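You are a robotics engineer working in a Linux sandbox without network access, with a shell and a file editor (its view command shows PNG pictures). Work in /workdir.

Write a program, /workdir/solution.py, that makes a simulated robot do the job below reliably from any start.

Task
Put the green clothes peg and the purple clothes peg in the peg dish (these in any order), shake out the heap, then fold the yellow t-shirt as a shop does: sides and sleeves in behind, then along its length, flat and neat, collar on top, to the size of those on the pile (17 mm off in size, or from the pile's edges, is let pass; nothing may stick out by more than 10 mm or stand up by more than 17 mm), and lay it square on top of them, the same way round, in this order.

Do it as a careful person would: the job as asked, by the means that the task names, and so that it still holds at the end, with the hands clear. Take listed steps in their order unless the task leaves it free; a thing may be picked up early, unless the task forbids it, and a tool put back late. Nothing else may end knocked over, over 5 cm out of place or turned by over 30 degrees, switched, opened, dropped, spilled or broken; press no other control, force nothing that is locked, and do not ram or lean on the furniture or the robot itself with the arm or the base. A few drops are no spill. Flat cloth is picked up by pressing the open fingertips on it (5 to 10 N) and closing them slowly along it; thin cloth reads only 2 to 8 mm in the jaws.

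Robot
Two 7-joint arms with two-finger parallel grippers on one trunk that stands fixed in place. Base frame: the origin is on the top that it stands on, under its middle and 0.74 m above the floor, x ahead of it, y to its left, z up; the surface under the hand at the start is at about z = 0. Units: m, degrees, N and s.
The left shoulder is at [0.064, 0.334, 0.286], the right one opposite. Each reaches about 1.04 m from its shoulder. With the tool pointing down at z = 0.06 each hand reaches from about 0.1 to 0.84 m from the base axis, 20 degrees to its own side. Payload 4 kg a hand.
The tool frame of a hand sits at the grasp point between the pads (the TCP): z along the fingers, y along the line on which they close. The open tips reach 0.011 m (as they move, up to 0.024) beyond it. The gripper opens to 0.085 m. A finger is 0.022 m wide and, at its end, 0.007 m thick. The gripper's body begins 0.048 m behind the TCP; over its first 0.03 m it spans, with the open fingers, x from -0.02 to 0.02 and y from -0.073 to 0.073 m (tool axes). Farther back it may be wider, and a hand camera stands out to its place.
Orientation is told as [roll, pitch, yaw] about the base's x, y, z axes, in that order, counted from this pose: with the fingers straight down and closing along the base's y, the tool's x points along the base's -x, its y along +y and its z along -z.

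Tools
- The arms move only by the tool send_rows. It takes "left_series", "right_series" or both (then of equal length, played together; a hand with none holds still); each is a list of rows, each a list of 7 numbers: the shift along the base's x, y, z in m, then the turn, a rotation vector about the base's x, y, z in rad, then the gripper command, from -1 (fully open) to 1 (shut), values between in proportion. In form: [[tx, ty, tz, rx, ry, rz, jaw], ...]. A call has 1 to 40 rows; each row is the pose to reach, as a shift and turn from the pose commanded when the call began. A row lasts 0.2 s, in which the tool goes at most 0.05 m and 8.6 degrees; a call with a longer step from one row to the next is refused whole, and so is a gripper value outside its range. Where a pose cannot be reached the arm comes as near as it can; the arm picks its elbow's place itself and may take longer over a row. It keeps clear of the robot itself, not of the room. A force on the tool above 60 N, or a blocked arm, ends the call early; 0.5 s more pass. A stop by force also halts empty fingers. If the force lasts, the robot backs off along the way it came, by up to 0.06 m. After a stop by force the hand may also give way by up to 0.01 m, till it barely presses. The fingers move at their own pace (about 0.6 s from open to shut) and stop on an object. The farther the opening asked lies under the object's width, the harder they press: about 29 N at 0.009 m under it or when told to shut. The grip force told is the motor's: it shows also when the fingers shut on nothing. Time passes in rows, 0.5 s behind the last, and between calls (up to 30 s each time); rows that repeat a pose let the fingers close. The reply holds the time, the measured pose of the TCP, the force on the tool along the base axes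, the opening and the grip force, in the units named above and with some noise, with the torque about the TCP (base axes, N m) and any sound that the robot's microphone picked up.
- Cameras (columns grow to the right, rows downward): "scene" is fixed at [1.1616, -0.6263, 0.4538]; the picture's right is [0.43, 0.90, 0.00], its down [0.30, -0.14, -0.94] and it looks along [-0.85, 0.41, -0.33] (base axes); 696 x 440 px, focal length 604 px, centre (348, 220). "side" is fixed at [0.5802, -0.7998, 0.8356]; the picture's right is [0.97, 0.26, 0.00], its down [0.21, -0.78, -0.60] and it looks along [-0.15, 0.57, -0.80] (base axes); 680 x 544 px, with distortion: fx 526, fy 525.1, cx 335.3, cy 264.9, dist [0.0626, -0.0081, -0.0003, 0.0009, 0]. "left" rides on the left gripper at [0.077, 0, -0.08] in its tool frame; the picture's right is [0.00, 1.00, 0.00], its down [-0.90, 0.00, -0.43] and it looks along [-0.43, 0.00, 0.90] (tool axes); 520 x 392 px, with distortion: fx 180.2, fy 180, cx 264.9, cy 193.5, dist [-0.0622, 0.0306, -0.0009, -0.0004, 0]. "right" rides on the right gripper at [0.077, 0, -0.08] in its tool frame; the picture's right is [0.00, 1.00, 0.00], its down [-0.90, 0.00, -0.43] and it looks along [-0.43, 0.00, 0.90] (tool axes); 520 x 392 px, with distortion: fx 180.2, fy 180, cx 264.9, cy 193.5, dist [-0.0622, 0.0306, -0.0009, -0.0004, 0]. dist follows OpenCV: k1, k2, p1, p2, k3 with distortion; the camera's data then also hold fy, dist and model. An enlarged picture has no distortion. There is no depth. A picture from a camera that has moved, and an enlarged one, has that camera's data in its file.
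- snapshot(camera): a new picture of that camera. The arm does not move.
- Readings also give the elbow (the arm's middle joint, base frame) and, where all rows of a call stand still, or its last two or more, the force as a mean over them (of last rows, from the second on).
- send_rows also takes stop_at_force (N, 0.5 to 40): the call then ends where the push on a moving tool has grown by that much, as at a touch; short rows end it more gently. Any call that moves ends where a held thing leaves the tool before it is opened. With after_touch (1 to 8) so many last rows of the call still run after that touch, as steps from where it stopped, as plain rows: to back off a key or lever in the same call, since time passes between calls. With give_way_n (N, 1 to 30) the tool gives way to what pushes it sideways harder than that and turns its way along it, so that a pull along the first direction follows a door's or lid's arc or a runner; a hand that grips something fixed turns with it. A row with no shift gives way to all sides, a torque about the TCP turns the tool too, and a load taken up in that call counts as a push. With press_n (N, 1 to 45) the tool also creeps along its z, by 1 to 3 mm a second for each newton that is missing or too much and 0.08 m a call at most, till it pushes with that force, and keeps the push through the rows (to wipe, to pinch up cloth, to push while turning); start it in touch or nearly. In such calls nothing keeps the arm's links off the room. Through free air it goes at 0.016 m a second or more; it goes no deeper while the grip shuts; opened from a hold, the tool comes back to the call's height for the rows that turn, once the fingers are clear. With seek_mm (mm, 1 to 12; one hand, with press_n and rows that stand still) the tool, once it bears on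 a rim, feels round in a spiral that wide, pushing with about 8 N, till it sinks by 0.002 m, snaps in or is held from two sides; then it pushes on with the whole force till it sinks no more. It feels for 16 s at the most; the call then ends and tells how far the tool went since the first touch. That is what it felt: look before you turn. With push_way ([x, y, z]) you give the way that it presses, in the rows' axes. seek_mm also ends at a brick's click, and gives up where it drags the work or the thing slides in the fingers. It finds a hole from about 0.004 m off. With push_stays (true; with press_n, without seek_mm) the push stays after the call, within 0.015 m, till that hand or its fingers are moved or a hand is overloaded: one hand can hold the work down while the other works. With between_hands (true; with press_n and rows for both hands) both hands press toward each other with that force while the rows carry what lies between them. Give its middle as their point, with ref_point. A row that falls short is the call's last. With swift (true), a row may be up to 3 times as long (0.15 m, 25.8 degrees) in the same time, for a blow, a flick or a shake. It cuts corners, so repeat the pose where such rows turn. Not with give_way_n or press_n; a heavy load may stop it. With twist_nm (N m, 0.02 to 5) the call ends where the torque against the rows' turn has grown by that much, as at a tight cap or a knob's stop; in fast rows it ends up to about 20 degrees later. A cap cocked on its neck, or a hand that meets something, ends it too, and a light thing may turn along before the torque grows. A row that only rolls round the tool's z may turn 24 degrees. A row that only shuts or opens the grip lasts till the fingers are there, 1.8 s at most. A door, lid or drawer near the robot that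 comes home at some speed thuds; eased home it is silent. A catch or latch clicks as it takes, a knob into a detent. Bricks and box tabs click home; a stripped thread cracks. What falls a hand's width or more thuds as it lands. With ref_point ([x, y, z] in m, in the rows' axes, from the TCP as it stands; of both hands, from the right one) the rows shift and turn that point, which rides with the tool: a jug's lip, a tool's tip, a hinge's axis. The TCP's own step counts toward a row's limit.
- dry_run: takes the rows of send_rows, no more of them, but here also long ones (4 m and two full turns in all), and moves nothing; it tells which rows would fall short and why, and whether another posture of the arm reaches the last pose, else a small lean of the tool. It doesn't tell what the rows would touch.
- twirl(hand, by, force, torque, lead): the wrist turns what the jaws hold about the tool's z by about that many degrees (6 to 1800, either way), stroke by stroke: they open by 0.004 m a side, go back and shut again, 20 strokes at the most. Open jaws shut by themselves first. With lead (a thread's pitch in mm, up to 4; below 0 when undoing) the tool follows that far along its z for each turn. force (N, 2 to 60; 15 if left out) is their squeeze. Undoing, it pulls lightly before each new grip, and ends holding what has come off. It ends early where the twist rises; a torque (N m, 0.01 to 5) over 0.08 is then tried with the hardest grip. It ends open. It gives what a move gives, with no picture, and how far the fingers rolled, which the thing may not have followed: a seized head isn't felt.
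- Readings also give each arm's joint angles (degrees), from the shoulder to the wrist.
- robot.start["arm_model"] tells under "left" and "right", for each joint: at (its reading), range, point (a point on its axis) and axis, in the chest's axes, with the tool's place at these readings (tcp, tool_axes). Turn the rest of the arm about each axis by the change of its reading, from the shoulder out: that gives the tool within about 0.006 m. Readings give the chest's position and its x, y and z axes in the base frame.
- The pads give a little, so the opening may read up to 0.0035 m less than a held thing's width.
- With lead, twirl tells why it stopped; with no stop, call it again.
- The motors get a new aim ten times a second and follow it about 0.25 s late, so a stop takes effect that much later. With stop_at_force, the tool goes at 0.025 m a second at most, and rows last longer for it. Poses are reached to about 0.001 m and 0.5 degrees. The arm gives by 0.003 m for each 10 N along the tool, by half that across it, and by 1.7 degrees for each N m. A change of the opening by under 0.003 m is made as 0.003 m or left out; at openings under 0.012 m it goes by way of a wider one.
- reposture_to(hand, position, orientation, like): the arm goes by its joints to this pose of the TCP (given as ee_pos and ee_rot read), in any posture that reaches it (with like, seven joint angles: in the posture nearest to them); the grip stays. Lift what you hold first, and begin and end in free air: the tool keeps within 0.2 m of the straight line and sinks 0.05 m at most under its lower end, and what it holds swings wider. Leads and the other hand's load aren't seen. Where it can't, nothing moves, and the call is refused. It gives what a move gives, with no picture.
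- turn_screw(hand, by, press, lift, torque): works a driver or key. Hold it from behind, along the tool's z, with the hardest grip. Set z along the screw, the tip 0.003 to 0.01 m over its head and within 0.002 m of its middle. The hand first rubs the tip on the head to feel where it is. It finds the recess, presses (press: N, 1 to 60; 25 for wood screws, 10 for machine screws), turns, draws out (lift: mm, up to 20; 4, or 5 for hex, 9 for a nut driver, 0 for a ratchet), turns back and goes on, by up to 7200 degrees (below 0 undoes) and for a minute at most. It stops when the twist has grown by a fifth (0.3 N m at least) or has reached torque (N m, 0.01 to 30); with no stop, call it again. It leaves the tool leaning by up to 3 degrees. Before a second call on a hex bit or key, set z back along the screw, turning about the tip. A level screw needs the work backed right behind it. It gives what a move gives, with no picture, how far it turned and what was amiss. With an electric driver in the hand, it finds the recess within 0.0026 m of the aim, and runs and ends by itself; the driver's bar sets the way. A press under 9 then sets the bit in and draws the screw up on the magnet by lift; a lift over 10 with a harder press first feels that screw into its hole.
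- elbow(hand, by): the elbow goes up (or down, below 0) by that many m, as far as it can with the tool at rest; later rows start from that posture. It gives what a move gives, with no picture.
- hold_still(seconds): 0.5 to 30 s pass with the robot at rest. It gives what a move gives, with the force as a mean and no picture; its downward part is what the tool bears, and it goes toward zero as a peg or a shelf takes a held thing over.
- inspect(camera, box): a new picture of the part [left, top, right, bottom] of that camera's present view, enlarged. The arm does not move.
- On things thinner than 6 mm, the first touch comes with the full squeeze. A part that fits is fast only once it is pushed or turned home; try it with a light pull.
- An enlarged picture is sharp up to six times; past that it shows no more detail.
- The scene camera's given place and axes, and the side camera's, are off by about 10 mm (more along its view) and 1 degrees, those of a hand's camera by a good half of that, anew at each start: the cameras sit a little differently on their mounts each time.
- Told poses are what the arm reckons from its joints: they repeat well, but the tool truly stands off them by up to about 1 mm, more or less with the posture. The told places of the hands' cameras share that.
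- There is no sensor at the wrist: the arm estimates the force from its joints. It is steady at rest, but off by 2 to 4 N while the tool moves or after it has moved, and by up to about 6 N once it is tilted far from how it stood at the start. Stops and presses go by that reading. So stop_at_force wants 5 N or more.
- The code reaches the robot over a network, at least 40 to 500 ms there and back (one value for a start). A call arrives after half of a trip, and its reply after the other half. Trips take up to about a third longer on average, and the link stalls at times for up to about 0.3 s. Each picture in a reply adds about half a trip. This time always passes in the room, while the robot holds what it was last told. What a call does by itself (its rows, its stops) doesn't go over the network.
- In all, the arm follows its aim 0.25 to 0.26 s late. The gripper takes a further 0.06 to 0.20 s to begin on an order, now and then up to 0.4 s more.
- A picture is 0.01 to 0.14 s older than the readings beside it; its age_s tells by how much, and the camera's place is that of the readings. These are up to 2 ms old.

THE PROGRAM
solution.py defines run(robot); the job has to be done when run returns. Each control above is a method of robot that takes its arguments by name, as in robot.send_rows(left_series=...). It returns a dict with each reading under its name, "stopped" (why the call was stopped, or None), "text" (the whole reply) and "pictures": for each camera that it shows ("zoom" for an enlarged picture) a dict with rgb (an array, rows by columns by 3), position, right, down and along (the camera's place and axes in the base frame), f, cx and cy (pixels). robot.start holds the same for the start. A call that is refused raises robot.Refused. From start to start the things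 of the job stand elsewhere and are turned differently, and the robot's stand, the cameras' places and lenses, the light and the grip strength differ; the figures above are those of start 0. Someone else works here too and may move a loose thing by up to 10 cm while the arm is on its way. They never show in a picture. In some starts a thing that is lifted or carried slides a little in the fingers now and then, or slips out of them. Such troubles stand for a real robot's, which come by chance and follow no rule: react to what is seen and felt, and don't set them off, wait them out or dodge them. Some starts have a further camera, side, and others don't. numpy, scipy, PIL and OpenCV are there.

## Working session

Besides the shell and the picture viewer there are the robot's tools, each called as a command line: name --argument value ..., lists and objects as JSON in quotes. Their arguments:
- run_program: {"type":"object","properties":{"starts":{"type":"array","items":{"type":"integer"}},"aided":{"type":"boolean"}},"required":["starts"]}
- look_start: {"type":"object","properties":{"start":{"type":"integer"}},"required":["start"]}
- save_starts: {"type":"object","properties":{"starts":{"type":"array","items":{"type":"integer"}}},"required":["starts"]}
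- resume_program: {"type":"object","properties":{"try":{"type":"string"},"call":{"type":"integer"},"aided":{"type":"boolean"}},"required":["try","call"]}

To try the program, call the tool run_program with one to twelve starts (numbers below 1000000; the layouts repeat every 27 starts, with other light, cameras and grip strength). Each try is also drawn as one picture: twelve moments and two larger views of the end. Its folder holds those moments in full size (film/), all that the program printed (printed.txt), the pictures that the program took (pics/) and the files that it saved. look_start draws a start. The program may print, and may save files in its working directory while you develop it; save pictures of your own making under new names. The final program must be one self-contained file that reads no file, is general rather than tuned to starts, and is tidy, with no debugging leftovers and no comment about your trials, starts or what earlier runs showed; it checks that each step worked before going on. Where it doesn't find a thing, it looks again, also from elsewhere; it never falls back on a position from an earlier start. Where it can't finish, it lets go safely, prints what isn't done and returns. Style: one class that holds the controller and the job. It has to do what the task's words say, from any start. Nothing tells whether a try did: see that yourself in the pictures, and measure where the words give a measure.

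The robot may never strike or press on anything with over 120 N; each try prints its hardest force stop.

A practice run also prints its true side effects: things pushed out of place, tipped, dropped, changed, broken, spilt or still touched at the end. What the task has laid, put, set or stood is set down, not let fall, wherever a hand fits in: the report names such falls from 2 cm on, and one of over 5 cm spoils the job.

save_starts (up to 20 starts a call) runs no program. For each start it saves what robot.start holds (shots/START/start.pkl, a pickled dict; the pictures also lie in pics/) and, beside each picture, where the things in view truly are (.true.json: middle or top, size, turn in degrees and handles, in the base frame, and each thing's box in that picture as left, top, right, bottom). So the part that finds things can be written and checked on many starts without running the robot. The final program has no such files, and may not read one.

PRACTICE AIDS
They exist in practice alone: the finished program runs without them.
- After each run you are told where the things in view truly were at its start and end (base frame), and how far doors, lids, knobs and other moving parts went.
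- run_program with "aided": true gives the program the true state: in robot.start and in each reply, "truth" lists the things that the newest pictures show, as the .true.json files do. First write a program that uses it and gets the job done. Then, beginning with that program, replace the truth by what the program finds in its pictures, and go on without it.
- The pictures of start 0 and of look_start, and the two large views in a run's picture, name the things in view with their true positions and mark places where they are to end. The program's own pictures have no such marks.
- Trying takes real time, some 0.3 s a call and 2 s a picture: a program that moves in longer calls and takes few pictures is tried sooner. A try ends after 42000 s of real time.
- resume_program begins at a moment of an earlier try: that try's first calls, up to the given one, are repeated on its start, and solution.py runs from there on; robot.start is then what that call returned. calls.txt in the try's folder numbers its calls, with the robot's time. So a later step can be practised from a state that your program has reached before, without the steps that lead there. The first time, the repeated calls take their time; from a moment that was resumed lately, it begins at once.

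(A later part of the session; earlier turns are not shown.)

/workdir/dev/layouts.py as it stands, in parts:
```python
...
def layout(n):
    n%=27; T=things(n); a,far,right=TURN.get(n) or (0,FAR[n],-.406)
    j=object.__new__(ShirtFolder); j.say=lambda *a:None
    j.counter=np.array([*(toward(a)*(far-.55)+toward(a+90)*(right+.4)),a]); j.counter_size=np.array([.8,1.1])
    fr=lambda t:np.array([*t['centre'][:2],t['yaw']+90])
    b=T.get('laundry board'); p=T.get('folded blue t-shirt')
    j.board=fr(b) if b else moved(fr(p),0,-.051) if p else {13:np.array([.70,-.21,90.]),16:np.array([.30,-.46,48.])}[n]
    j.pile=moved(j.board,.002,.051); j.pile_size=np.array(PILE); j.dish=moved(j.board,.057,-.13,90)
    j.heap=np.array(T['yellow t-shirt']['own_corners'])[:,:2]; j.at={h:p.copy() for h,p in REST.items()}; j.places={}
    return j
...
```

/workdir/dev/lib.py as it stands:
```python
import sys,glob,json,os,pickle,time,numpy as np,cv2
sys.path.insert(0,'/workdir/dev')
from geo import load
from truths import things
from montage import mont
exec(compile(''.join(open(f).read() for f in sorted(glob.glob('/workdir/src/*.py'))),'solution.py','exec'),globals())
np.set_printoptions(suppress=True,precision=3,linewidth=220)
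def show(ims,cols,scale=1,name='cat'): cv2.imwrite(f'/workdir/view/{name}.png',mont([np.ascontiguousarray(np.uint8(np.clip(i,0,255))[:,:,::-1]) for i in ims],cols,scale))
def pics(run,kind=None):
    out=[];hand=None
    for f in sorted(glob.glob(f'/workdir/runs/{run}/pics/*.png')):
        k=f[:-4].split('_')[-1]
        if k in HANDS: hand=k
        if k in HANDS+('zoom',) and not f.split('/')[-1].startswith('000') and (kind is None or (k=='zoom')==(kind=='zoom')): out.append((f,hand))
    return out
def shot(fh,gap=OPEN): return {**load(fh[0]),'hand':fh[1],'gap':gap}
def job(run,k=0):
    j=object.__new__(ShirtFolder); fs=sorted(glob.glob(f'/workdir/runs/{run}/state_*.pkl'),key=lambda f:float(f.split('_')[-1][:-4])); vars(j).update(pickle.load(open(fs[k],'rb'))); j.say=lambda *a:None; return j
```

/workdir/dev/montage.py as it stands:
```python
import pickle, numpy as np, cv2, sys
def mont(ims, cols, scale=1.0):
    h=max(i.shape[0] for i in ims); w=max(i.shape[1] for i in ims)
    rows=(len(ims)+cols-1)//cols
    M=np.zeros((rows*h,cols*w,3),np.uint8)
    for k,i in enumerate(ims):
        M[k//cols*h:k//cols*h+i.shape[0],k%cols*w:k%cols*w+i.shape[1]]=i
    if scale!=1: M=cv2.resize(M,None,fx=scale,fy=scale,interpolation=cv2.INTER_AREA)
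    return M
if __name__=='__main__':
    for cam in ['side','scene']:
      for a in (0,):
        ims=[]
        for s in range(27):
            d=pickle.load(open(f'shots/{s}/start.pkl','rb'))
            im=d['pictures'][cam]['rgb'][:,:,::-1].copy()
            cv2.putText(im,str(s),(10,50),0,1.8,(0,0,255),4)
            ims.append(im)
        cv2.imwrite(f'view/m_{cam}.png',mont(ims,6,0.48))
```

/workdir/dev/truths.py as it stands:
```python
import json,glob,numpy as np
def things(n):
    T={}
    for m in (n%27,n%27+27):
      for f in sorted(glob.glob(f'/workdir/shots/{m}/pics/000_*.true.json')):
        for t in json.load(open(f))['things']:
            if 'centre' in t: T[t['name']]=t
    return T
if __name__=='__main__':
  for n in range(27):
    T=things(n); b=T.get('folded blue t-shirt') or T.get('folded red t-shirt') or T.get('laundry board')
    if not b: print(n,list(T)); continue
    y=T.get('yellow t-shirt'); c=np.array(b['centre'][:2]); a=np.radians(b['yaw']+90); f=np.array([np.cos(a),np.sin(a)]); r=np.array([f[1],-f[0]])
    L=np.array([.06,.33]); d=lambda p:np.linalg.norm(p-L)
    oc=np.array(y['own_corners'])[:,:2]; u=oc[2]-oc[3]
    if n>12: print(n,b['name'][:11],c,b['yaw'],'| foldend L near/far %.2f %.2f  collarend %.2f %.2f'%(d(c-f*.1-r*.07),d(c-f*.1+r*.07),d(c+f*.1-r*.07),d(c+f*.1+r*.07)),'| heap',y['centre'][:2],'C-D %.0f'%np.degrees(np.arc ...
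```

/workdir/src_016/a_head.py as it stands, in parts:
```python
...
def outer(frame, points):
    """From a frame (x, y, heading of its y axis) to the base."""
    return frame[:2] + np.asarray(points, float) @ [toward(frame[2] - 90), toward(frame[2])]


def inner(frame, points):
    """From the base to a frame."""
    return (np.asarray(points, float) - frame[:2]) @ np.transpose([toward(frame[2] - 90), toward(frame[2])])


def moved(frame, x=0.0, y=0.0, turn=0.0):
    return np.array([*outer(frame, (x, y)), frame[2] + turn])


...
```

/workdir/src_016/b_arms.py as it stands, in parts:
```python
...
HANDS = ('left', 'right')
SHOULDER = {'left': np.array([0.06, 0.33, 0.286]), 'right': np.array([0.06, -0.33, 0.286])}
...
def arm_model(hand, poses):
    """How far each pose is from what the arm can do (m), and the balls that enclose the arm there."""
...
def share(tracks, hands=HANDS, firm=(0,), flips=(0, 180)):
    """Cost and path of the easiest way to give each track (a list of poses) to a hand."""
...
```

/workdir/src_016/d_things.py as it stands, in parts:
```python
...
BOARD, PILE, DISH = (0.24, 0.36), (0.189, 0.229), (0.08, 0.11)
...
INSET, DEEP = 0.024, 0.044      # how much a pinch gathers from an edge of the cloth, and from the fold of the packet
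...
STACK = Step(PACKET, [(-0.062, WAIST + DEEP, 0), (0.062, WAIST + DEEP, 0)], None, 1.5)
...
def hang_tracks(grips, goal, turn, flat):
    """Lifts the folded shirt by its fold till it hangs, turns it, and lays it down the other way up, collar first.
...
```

```bash
cd /workdir; cat > /tmp/far.py <<'E'
import sys; sys.path.insert(0,'/workdir/dev')
from layouts import *
for n in range(27):
    j=layout(n); j.knob=lambda a,b:b
    goal=outer(j.pile,(0,DEEP+.014-PILE[1]/2)); ends=[outer(j.pile,(x,DEEP+.014-PILE[1]/2)) for x in(-.062,.062)]
    d=[[np.linalg.norm(e-SHOULDER[h][:2]) for e in ends] for h in HANDS]
    f=np.array([.4,0,j.pile[2]+180]); grips=[moved(f,*g) for g in STACK.grips]
    T=hang_tracks(grips,goal,0,25)
    c,path=share([t[-7:] for t in T],firm=())
    L=[[round(arm_model(h,p[h][None])[0][0]*1e3) for p in path] for h in HANDS]
    print(n,j.pile.round(3),np.round(d,3).tolist(),round(c,1),L,{h:path[-1][h][3:5].round().tolist() for h in HANDS})
E
python3 /tmp/far.py
```

```text
0 [ 0.482 -0.456 39.   ] [[0.845, 0.965], [0.358, 0.467]] 1.2 [[0, 0, 0, 0, 0, 0, 0], [0, 0, 0, 0, 0, 0, 0]] {'left': [33.0, -20.0], 'right': [16.0, 20.0]}
1 [ 0.497 -0.144 90.   ] [[0.65, 0.728], [0.397, 0.516]] 0.7 [[0, 0, 0, 0, 0, 0, 0], [0, 0, 0, 0, 0, 0, 0]] {'left': [18.0, 19.0], 'right': [-6.0, 25.0]}
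2 [ 0.469 -0.561 49.   ] [[0.95, 1.06], [0.4, 0.523]] 9.3 [[0, 0, 0, 1, 28, 52, 54], [0, 0, 0, 0, 0, 0, 0]] {'left': [32.0, -27.0], 'right': [21.0, 15.0]}
3 [  0.53   -0.117 112.   ] [[0.679, 0.726], [0.455, 0.578]] 1.0 [[0, 0, 0, 0, 0, 0, 0], [0, 0, 0, 0, 0, 0, 0]] {'left': [20.0, 15.0], 'right': [-9.0, 23.0]}
4 [  0.494   0.377 134.   ] [[0.43, 0.52], [0.757, 0.878]] 0.9 [[0, 0, 0, 0, 0, 0, 0], [0, 0, 0, 0, 0, 0, 0]] {'left': [-26.0, 10.0], 'right': [-4.0, 30.0]}
5 [  0.627   0.309 132.   ] [[0.569, 0.652], [0.788, 0.912]] 1.2 [[0, 0, 0, 0, 0, 0, 0], [0, 0, 0, 0, 0, 0, 0]] {'left': [-5.0, -3.0], 'right': [-3.0, 39.0]}
6 [ 0.437 -0.137 91.   ] [[0.612, 0.683], [0.344, 0.461]] 0.7 [[0, 0, 0, 0, 0, 0, 0], [0, 0, 0, 0, 0, 0, 0]] {'left': [12.0, 19.0], 'right': [-6.0, 25.0]}
7 [ 0.417 -0.137 85.   ] [[0.594, 0.672], [0.323, 0.434]] 0.7 [[0, 0, 0, 0, 0, 0, 0], [0, 0, 0, 0, 0, 0, 0]] {'left': [14.0, 18.0], 'right': [-4.0, 25.0]}
8 [  0.573   0.478 127.   ] [[0.502, 0.613], [0.88, 0.998]] 4.1 [[0, 0, 0, 0, 0, 0, 0], [29, 9, 0, 0, 0, 0, 0]] {'left': [-16.0, 12.0], 'right': [13.0, 33.0]}
9 [ 0.488 -0.12  91.   ] [[0.626, 0.705], [0.398, 0.515]] 0.6 [[0, 0, 0, 0, 0, 0, 0], [0, 0, 0, 0, 0, 0, 0]] {'left': [12.0, 19.0], 'right': [-12.0, 25.0]}
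10 [ 0.583 -0.128 91.   ] [[0.692, 0.779], [0.484, 0.604]] 0.9 [[0, 0, 0, 0, 0, 0, 0], [0, 0, 0, 0, 0, 0, 0]] {'left': [24.0, 13.0], 'right': [-0.0, 25.0]}
11 [ 0.52  -0.151 85.   ] [[0.662, 0.75], [0.414, 0.53]] 0.7 [[0, 0, 0, 0, 0, 0, 0], [0, 0, 0, 0, 0, 0, 0]] {'left': [20.0, 17.0], 'right': [-4.0, 25.0]}
12 [ 0.565 -0.137 88.   ] [[0.683, 0.772], [0.462, 0.581]] 0.8 [[0, 0, 0, 0, 0, 0, 0], [0, 0, 0, 0, 0, 0, 0]] {'left': [18.0, 12.0], 'right': [-5.0, 25.0]}
13 [ 0.702 -0.159 90.   ] [[0.796, 0.891], [0.591, 0.713]] 1.4 [[0, 0, 0, 0, 0, 0, 0], [0, 0, 0, 0, 0, 0, 0]] {'left': [30.0, 1.0], 'right': [6.0, 25.0]}
14 [  0.612   0.286 144.   ] [[0.576, 0.635], [0.773, 0.896]] 1.1 [[0, 0, 0, 0, 0, 0, 0], [0, 0, 0, 0, 0, 0, 0]] {'left': [-9.0, -1.0], 'right': [-6.0, 34.0]}
15 [ 0.461 -0.53  43.   ] [[0.91, 1.025], [0.371, 0.492]] 1.6 [[0, 0, 0, 0, 0, 1, 1], [0, 0, 0, 0, 0, 0, 0]] {'left': [29.0, -30.0], 'right': [18.0, 17.0]}
16 [ 0.336 -0.423 48.   ] [[0.778, 0.884], [0.214, 0.334]] 0.9 [[0, 0, 0, 0, 0, 0, 0], [0, 0, 0, 0, 0, 0, 0]] {'left': [6.0, -20.0], 'right': [17.0, 19.0]}
17 [ 0.596 -0.129 93.   ] [[0.705, 0.79], [0.498, 0.619]] 0.9 [[0, 0, 0, 0, 0, 0, 0], [0, 0, 0, 0, 0, 0, 0]] {'left': [23.0, 14.0], 'right': [-1.0, 25.0]}
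18 [ 0.57  -0.137 89.   ] [[0.688, 0.775], [0.468, 0.587]] 0.8 [[0, 0, 0, 0, 0, 0, 0], [0, 0, 0, 0, 0, 0, 0]] {'left': [18.0, 13.0], 'right': [-6.0, 25.0]}
19 [ 0.301 -0.549 35.   ] [[0.876, 0.99], [0.256, 0.38]] 2.0 [[0, 0, 0, 0, 0, 2, 6], [0, 0, 0, 0, 0, 0, 0]] {'left': [-0.0, -29.0], 'right': [20.0, 14.0]}
20 [ 0.275 -0.526 54.   ] [[0.875, 0.966], [0.244, 0.362]] 4.8 [[0, 0, 0, 0, 2, 27, 28], [0, 0, 0, 0, 0, 0, 0]] {'left': [-4.0, -26.0], 'right': [15.0, 20.0]}
21 [ 0.391 -0.127 98.   ] [[0.591, 0.644], [0.31, 0.429]] 0.7 [[0, 0, 0, 0, 0, 0, 0], [0, 0, 0, 0, 0, 0, 0]] {'left': [9.0, 20.0], 'right': [-9.0, 24.0]}
22 [ 0.607 -0.146 88.   ] [[0.717, 0.809], [0.5, 0.62]] 0.9 [[0, 0, 0, 0, 0, 0, 0], [0, 0, 0, 0, 0, 0, 0]] {'left': [24.0, 12.0], 'right': [1.0, 25.0]}
23 [ 0.476 -0.126 90.   ] [[0.623, 0.701], [0.384, 0.5]] 0.6 [[0, 0, 0, 0, 0, 0, 0], [0, 0, 0, 0, 0, 0, 0]] {'left': [18.0, 19.0], 'right': [-6.0, 25.0]}
24 [  0.638   0.311 134.   ] [[0.582, 0.662], [0.799, 0.923]] 1.2 [[0, 0, 0, 0, 0, 0, 0], [0, 0, 0, 0, 0, 0, 0]] {'left': [-5.0, -3.0], 'right': [-4.0, 39.0]}
25 [ 0.498 -0.152 85.   ] [[0.65, 0.736], [0.393, 0.509]] 0.6 [[0, 0, 0, 0, 0, 0, 0], [0, 0, 0, 0, 0, 0, 0]] {'left': [20.0, 17.0], 'right': [-4.0, 25.0]}
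26 [ 0.402 -0.127 79.   ] [[0.569, 0.655], [0.313, 0.415]] 0.6 [[0, 0, 0, 0, 0, 0, 0], [0, 0, 0, 0, 0, 0, 0]] {'left': [14.0, 10.0], 'right': [-7.0, 27.0]}
```

```bash
cd /workdir; cat dev/tr.py; for r in 223 48 144 27 31; do grep TRUTH runs/016_start$r/log.txt | tail -1 | cut -c1-900; done; ls runs/016_start31; cat runs/016_start31/*.txt | grep -v '^\[' | grep -i -E 'yellow|folded blue' | cut -c1-600 | head
```

```text
"""tr.py run...: true corners of the shirt in its own frame at each dev shot"""
import sys,re,ast,numpy as np
np.set_printoptions(suppress=True,precision=0,linewidth=220)
for run in sys.argv[1:]:
    print('==',run); L=[l for l in open(f'/workdir/runs/{run}/log.txt') if 'TRUTH' in l]
    for l in L[-12:]:
        t=re.search(r't=([\d.]+)',l)[1]; d=ast.literal_eval(l[l.index('{'):]); o=np.array(d['own_corners']); n=np.array(d['neck']); c=np.array(d['centre'])
        print(t,'top %3.0f mean %3.0f'%(d['top_z']*1e3,c[2]*1e3),'hem gap %3.0f'%(np.linalg.norm(o[0]-o[1])*1e3),'cuff gap %3.0f'%(np.linalg.norm(o[2]-o[3])*1e3),'hem-neck %3.0f'%(np.linalg.norm(o[:2].mean(0)-n)*1e3),'z',o[:,2]*1e3,int(n[2]*1e3),'open',d['lies_open'])
[4489s t=462.0] TRUTH {'centre': [0.417, -0.157, 0.066], 'corners': [[0.5, -0.256, 0.07], [0.504, -0.037, 0.068], [0.34, -0.051, 0.068], [0.327, -0.237, 0.061]], 'top_z': 0.084, 'own_corners': [[0.36, -0.052, 0.055], [0.457, -0.059, 0.06], [0.372, -0.165, 0.067], [0.461, -0.123, 0.07]], 'lies_open': 0.27, 'neck': [0.45, -0.041, 0.055]}
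[5085s t=500.0] TRUTH {'centre': [0.393, -0.142, 0.067], 'corners': [[0.322, -0.238, 0.069], [0.489, -0.223, 0.069], [0.434, -0.007, 0.057], [0.296, -0.051, 0.056]], 'top_z': 0.089, 'own_corners': [[0.341, -0.042, 0.055], [0.436, -0.056, 0.055], [0.325, -0.117, 0.071], [0.443, -0.104, 0.082]], 'lies_open': 0.26, 'neck': [0.382, -0.028, 0.055]}
[4336s t=436.0] TRUTH {'centre': [0.489, -0.139, 0.066], 'corners': [[0.407, -0.234, 0.067], [0.577, -0.226, 0.067], [0.528, 0.0, 0.06], [0.421, -0.011, 0.057]], 'top_z': 0.085, 'own_corners': [[0.453, -0.047, 0.06], [0.536, -0.043, 0.059], [0.445, -0.128, 0.071], [0.543, -0.13, 0.066]], 'lies_open': 0.27, 'neck': [0.476, -0.015, 0.055]}
[4411s t=493.1] TRUTH {'centre': [0.468, -0.474, 0.067], 'corners': [[0.452, -0.59, 0.057], [0.596, -0.485, 0.067], [0.509, -0.35, 0.06], [0.343, -0.464, 0.078]], 'top_z': 0.088, 'own_corners': [[0.512, -0.389, 0.055], [0.588, -0.448, 0.056], [0.481, -0.415, 0.078], [0.516, -0.486, 0.059]], 'lies_open': 0.26, 'neck': [0.558, -0.402, 0.055]}
[6259s t=607.8] TRUTH {'centre': [0.516, 0.366, 0.066], 'corners': [[0.515, 0.24, 0.064], [0.642, 0.354, 0.07], [0.495, 0.501, 0.056], [0.37, 0.416, 0.07]], 'top_z': 0.089, 'own_corners': [[0.424, 0.408, 0.056], [0.524, 0.448, 0.061], [0.505, 0.363, 0.066], [0.55, 0.433, 0.07]], 'lies_open': 0.29, 'neck': [0.412, 0.45, 0.055]}
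calls.txt
film
film.png
log.txt
pics
printed.txt
solution.py
state_132.pkl
state_168.pkl
state_222.pkl
state_285.pkl
state_347.pkl
state_386.pkl
state_436.pkl
state_473.pkl
state_509.pkl
state_538.pkl
state_546.pkl
state_582.pkl
state_608.pkl
state_67.pkl
stereo_0542.2.pkl
stereo_0585.7.pkl
stereo_0612.5.pkl
v_0168.2_a.jpg
v_0168.2_scene.jpg
v_0168.2_side.jpg
v_0221.9_a.jpg
v_0221.9_scene.jpg
v_0221.9_side.jpg
v_0269.2_scene.jpg
v_0269.2_side.jpg
v_0285.0_a.jpg
v_0285.0_scene.jpg
v_0285.0_side.jpg
v_0346.6_a.jpg
v_0346.6_scene.jpg
v_0346.6_side.jpg
v_0371.2_scene.jpg
v_0371.2_side.jpg
v_0386.4_a.jpg
v_0386.4_scene.jpg
v_0386.4_side.jpg
v_0435.5_a.jpg
v_0435.5_scene.jpg
v_0435.5_side.jpg
v_0473.4_a.jpg
v_0473.4_scene.jpg
v_0473.4_side.jpg
v_0509.2_a.jpg
v_0509.2_scene.jpg
v_0509.2_side.jpg
v_0538.2_a.jpg
v_0538.2_scene.jpg
v_0538.2_side.jpg
v_0569.5_scene.jpg
v_0569.5_side.jpg
v_0581.6_a.jpg
v_0581.6_scene.jpg
v_0581.6_side.jpg
v_0607.8_a.jpg
v_0607.8_scene.jpg
v_0607.8_side.jpg
```

```bash
cd /workdir; cat > dev/fin.py <<'E'
"""fin.py run...: true final corners of the yellow shirt in the true pile's frame"""
from lib import *
import ast,re
fr=lambda t:np.array([*t['centre'][:2],t['yaw']+90])
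for run in sys.argv[1:]:
    n=int(run.split('start')[1]); L=[l for l in open(f'/workdir/runs/{run}/log.txt') if 'TRUTH' in l]
    if not L: continue
    d=ast.literal_eval(L[-1][L[-1].index('{'):]); p=things(n%27).get('folded blue t-shirt'); F=fr(p) if p else job(run,-1).pile
    I=lambda k:np.int32(np.round(inner(F,np.array(d[k])[...,:2])*1000)).tolist()
    print(run,'centre',I('centre'),'corners',I('corners'),'own',I('own_corners'),'neck',I('neck'),'top',d['top_z'],p and p['size'])
E
python3 dev/fin.py $(ls runs | grep -E '^01[456]'); python3 dev/rev.py 016_start223 a,side
```

```text
014_start103 centre [21, -42] corners [[-58, -139], [108, -77], [84, 87], [-74, 85]] own [[-18, 51], [21, 63], [3, -55], [32, -4]] neck [87, -5] top 0.112 [0.189, 0.229, 0.021]
014_start121 centre [-264, 244] corners [[-281, 48], [-89, 400], [-226, 490], [-432, 126]] own [[-169, 442], [-147, 422], [-335, 167], [-274, 124]] neck [-362, 71] top 0.031 None
014_start135 centre [-14, -16] corners [[-87, -116], [72, -108], [73, 94], [-110, 90]] own [[-57, 73], [28, 70], [-36, 21], [30, 22]] neck [-32, 107] top 0.091 [0.189, 0.229, 0.021]
014_start179 centre [2, -11] corners [[-87, -104], [102, -87], [84, 84], [-88, 93]] own [[-32, 78], [22, 71], [-33, -7], [-68, 8]] neck [9, 99] top 0.095 [0.189, 0.229, 0.021]
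014_start42 centre [-69, -28] corners [[-187, -87], [53, -59], [78, 73], [-211, 22]] own [[-2, 57], [14, 72], [-132, 7], [-119, -87]] neck [-192, -39] top 0.111 [0.189, 0.229, 0.021]
014_start70 centre [-88, -16] corners [[-158, -95], [60, -29], [72, 82], [-235, 51]] own [[-31, 44], [23, 72], [-167, -22], [-124, 9]] neck [-204, 13] top 0.117 None
015_start120 centre [0, -15] corners [[-80, -115], [78, -111], [78, 112], [-82, 108]] own [[-39, 47], [52, 43], [-33, 47], [37, 9]] neck [-1, 121] top 0.094 [0.189, 0.229, 0.021]
015_start140 centre [5, -10] corners [[88, -104], [89, 117], [-78, 120], [-69, -95]] own [[-28, 55], [34, 31], [-23, 46], [44, 19]] neck [11, 126] top 0.096 [0.189, 0.229, 0.021]
015_start163 centre [-32, 343] corners [[150, 156], [203, 397], [-88, 558], [-255, 329]] own [[203, 397], [146, 184], [-122, 400], [-91, 553]] neck [-236, 370] top 0.035 [0.189, 0.229, 0.021]
015_start196 centre [236, 379] corners [[321, 199], [336, 217], [200, 559], [158, 521]] own [[281, 230], [191, 518], [164, 519], [328, 208]] neck [240, 377] top 0.484 [0.189, 0.229, 0.021]
015_start63 centre [-49, 292] corners [[129, 87], [214, 387], [-124, 526], [-217, 101]] own [[208, 387], [121, 91], [-217, 101], [-131, 492]] neck [-240, 343] top 0.027 [0.189, 0.229, 0.021]
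015_start85 centre [1, -5] corners [[-76, -100], [82, -95], [91, 117], [-88, 106]] own [[-25, 50], [37, 40], [-41, 66], [35, 23]] neck [-1, 127] top 0.095 [0.189, 0.229, 0.021]
016_start144 centre [0, -20] corners [[-85, -112], [85, -110], [44, 118], [-63, 110]] own [[-32, 73], [51, 74], [-43, -7], [55, -13]] neck [-8, 104] top 0.085 [0.189, 0.229, 0.021]
016_start190 centre [-293, 318] corners [[-230, 177], [-125, 269], [-375, 464], [-429, 414]] own [[-301, 267], [-189, 229], [-240, 182], [-386, 460]] neck [-381, 364] top 0.07 [0.189, 0.229, 0.021]
016_start223 centre [1, -20] corners [[91, -113], [80, 106], [-83, 80], [-83, -106]] own [[-63, 81], [34, 81], [-43, -31], [43, 17]] neck [26, 98] top 0.084 [0.189, 0.229, 0.021]
016_start27 centre [4, -22] corners [[84, -107], [94, 71], [-66, 88], [-82, -112]] own [[-34, 66], [60, 88], [-33, 26], [44, 8]] neck [5, 94] top 0.088 [0.189, 0.229, 0.021]
016_start31 centre [7, -24] corners [[-83, -112], [88, -122], [88, 86], [-61, 115]] own [[-28, 71], [71, 28], [-3, -18], [78, -1]] neck [-7, 109] top 0.089 [0.189, 0.229, 0.021]
016_start48 centre [0, -15] corners [[-86, -99], [82, -110], [61, 112], [-82, 90]] own [[-36, 92], [56, 63], [-64, 20], [55, 15]] neck [7, 99] top 0.089 [0.189, 0.229, 0.021]
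23
```

View /workdir/view/cat.png

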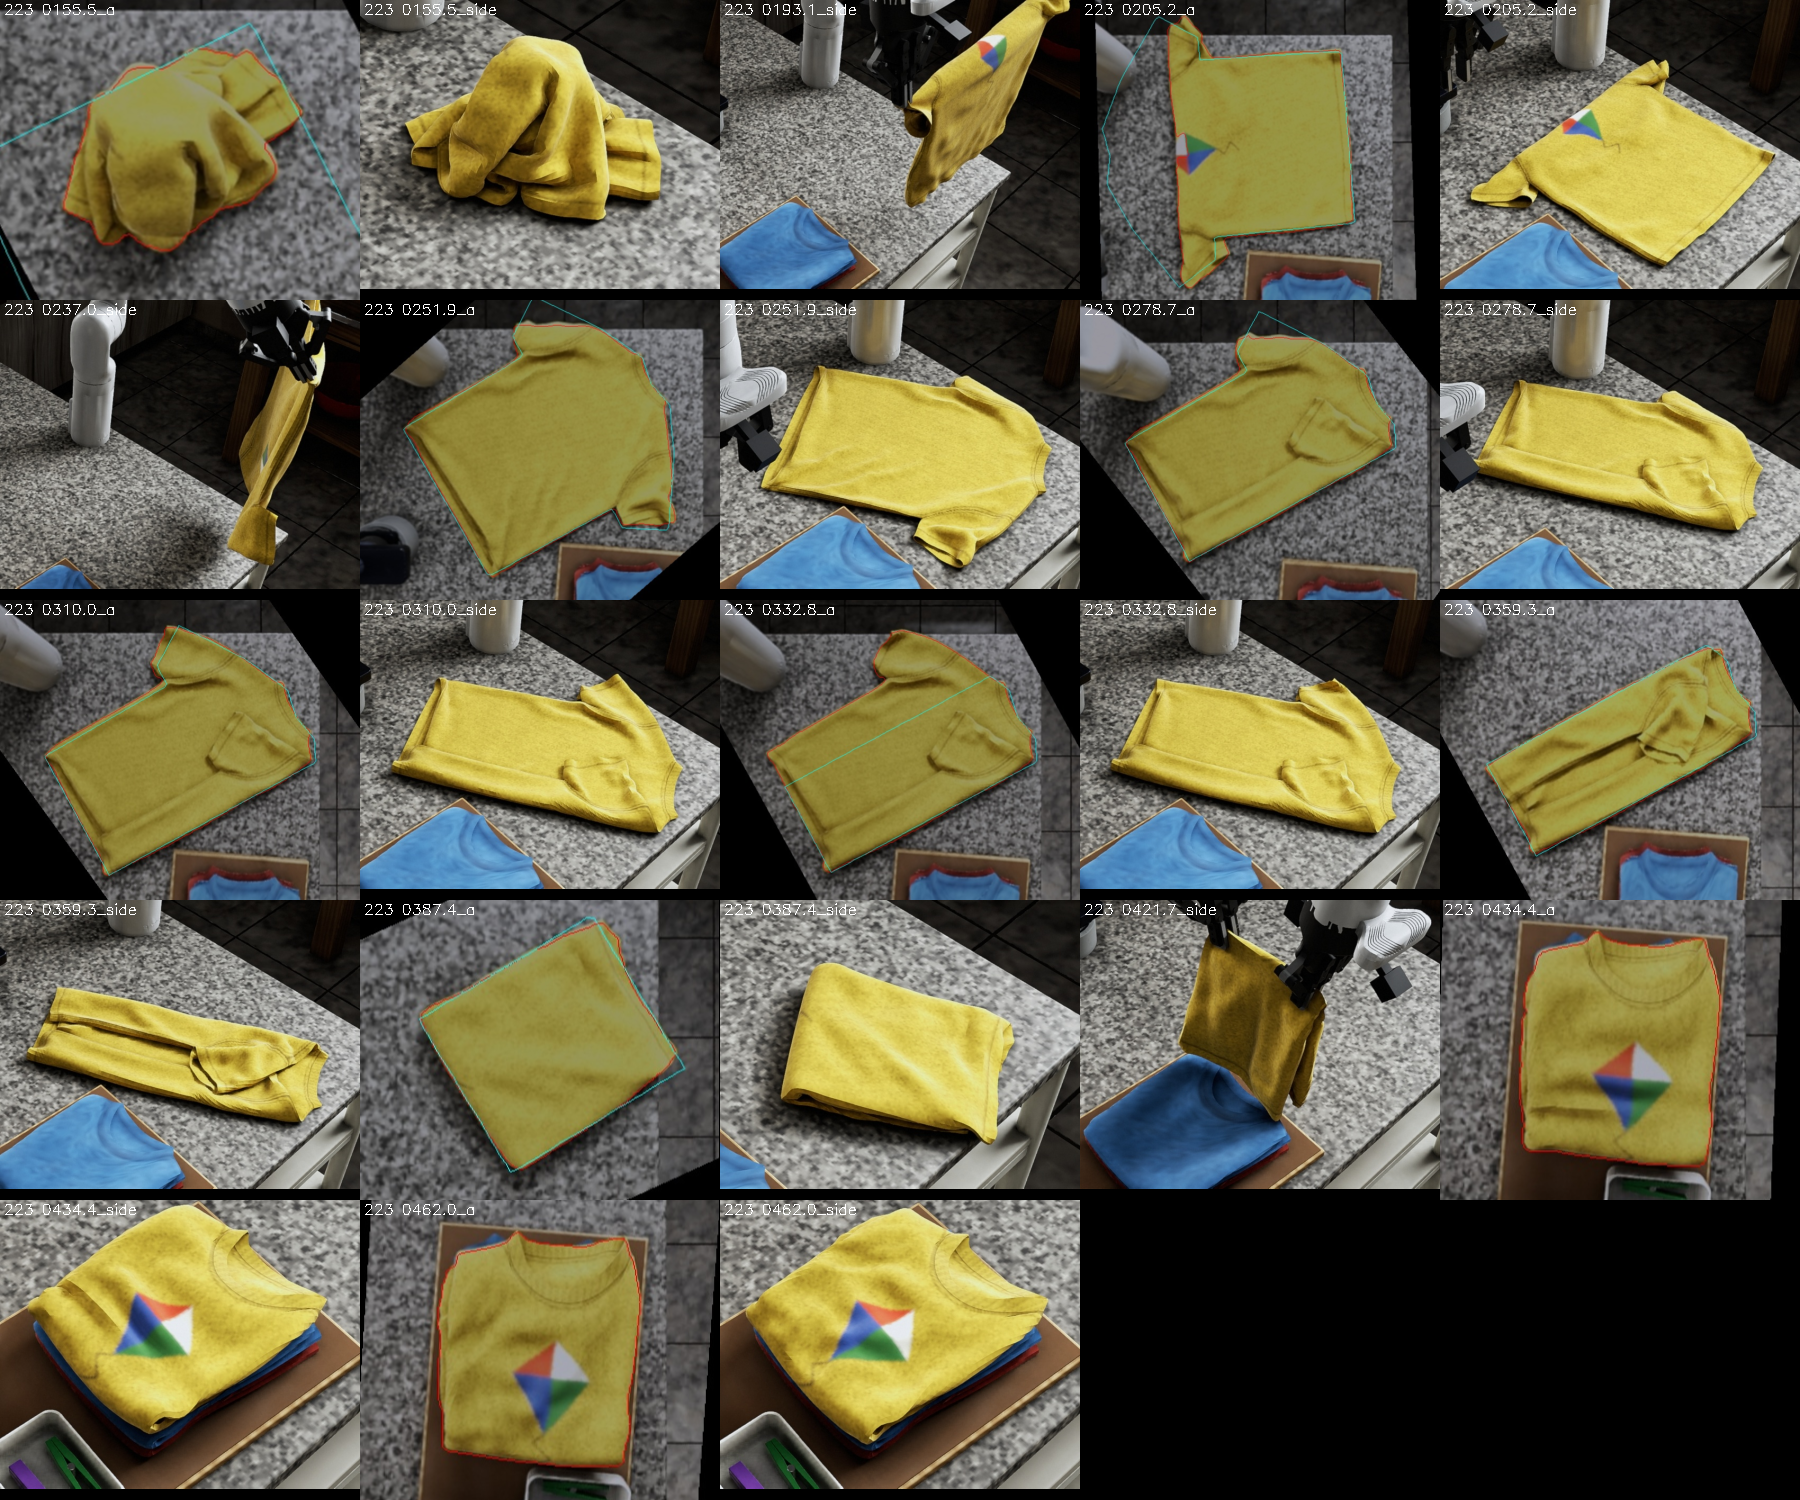

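```bash
cd /workdir; grep -h -H '\] shirt' runs/01[2-6]_*/log.txt | sed 's/runs\///; s/log.txt://; s/  */ /g' | python3 -c "
import sys,re
out=[]
for l in sys.stdin:
    m=re.search(r'hem (\w+) up (\w+) (\[.*\])',l)
    if not m: continue
    c=eval(m[3]); 
    for k,x in enumerate(c): out.append((x,k,m[1],l.split('/')[0],re.search(r't=([\d.]+)',l)[1]))
for o in sorted(out):
    if 0.75<o[0][0]<2.55: print(o)
print(len(out), sum(o[0][0]<=.75 for o in out))
"; python3 dev/rev.py 016_start31 a,side 160 390
```

```text
((0.83, 0.298, 0.292, 125, 92, 0.096), 0, 'True', '012_start160', '247.0')
((0.88, 0.32, 0.314, 108, 104, 0.056), 0, 'True', '013_start54', '310.7')
((0.96, 0.29, 0.278, 84, 110, 0.108), 0, 'True', '015_start196', '258.4')
((1.04, 0.318, 0.31, 98, 100, 0.046), 0, 'True', '015_start163', '279.4')
((1.05, 0.318, 0.313, 101, 96, 0.043), 0, 'True', '014_start103', '266.7')
((1.17, 0.292, 0.285, 127, 105, 0.093), 0, 'True', '012_start16', '345.6')
((1.19, 0.322, 0.301, 107, 115, 0.093), 0, 'True', '012_start49', '188.9')
((1.26, 0.32, 0.314, 98, 109, 0.042), 0, 'False', '013_start157', '302.3')
((1.28, 0.318, 0.313, 95, 105, 0.038), 0, 'False', '015_start140', '253.8')
((1.31, 0.268, 0.263, 118, 89, 0.133), 0, 'True', '012_start49', '415.4')
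((1.31, 0.314, 0.311, 96, 96, 0.03), 0, 'False', '013_start98', '270.9')
((1.4, 0.28, 0.273, 107, 104, 0.052), 0, 'True', '012_start16', '303.9')
((1.41, 0.254, 0.249, 101, 92, 0.127), 0, 'True', '012_start49', '370.1')
((1.42, 0.332, 0.31, 109, 113, 0.083), 0, 'True', '012_start16', '226.7')
((1.51, 0.27, 0.266, 132, 97, 0.125), 0, 'True', '012_start49', '452.9')
((1.56, 0.31, 0.305, 107, 95, 0.025), 0, 'False', '016_start31', '285.0')
((1.92, 0.31, 0.296, 89, 129, 0.026), 1, 'False', '013_start98', '270.9')
((2.03, 0.28, 0.23, 112, 101, 0.079), 0, 'False', '014_start70', '176.8')
((2.05, 0.282, 0.231, 115, 101, 0.063), 0, 'False', '014_start135', '162.9')
((2.07, 0.314, 0.31, 99, 105, 0.012), 0, 'False', '015_start196', '436.0')
((2.08, 0.278, 0.229, 117, 99, 0.065), 0, 'False', '014_start121', '153.3')
((2.09, 0.32, 0.303, 92, 127, 0.028), 1, 'True', '014_start103', '266.7')
((2.14, 0.276, 0.227, 114, 101, 0.059), 0, 'False', '013_start123', '176.5')
((2.17, 0.302, 0.274, 113, 108, 0.032), 0, 'True', '012_start94', '192.3')
((2.19, 0.342, 0.294, 56, 103, 0.071), 1, 'True', '012_start65', '225.8')
((2.24, 0.302, 0.207, 98, 96, 0.062), 0, 'True', '012_start65', '174.9')
((2.24, 0.33, 0.317, 107, 69, 0.027), 0, 'True', '012_start16', '265.0')
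((2.3, 0.27, 0.259, 98, 132, 0.04), 1, 'True', '015_start63', '287.2')
((2.33, 0.308, 0.287, 87, 111, 0.013), 0, 'True', '012_start16', '381.6')
((2.33, 0.34, 0.306, 96, 93, 0.032), 1, 'True', '012_start113', '256.6')
((2.34, 0.31, 0.275, 95, 90, 0.013), 1, 'True', '016_start48', '204.9')
((2.36, 0.282, 0.228, 110, 99, 0.049), 0, 'True', '012_start94', '150.9')
((2.36, 0.306, 0.203, 103, 94, 0.064), 0, 'True', '012_start49', '276.7')
((2.36, 0.306, 0.285, 99, 118, 0.018), 1, 'True', '012_start49', '415.4')
((2.38, 0.274, 0.244, 97, 94, 0.033), 0, 'True', '012_start49', '330.9')
((2.43, 0.284, 0.23, 116, 99, 0.048), 0, 'True', '012_start49', '150.7')
((2.44, 0.276, 0.266, 105, 136, 0.037), 1, 'True', '012_start113', '294.4')
((2.45, 0.282, 0.229, 115, 99, 0.048), 0, 'True', '012_start16', '185.2')
((2.47, 0.3, 0.257, 103, 121, 0.034), 0, 'False', '015_start85', '202.4')
((2.47, 0.312, 0.296, 83, 99, 0.003), 1, 'False', '015_start196', '436.0')
((2.51, 0.258, 0.209, 103, 115, 0.063), 0, 'False', '016_start27', '180.3')
((2.51, 0.278, 0.226, 107, 99, 0.045), 0, 'False', '012_start113', '195.6')
((2.51, 0.316, 0.307, 110, 87, 0.002), 1, 'True', '012_start16', '381.6')
((2.52, 0.26, 0.209, 103, 115, 0.06), 0, 'False', '014_start179', '172.4')
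((2.52, 0.26, 0.209, 104, 115, 0.122), 1, 'False', '014_start70', '176.8')
((2.53, 0.254, 0.206, 103, 111, 0.071), 1, 'True', '012_start16', '185.2')
((2.53, 0.258, 0.209, 104, 116, 0.081), 1, 'False', '014_start135', '162.9')
((2.53, 0.306, 0.285, 106, 131, 0.021), 1, 'True', '012_start65', '267.3')
((2.53, 0.324, 0.318, 87, 119, 0.008), 1, 'True', '015_start196', '258.4')
((2.54, 0.3, 0.26, 114, 93, 0.024), 1, 'True', '013_start123', '292.2')
((2.54, 0.308, 0.294, 81, 105, 0.002), 1, 'True', '015_start196', '481.7')
235 54
12
```

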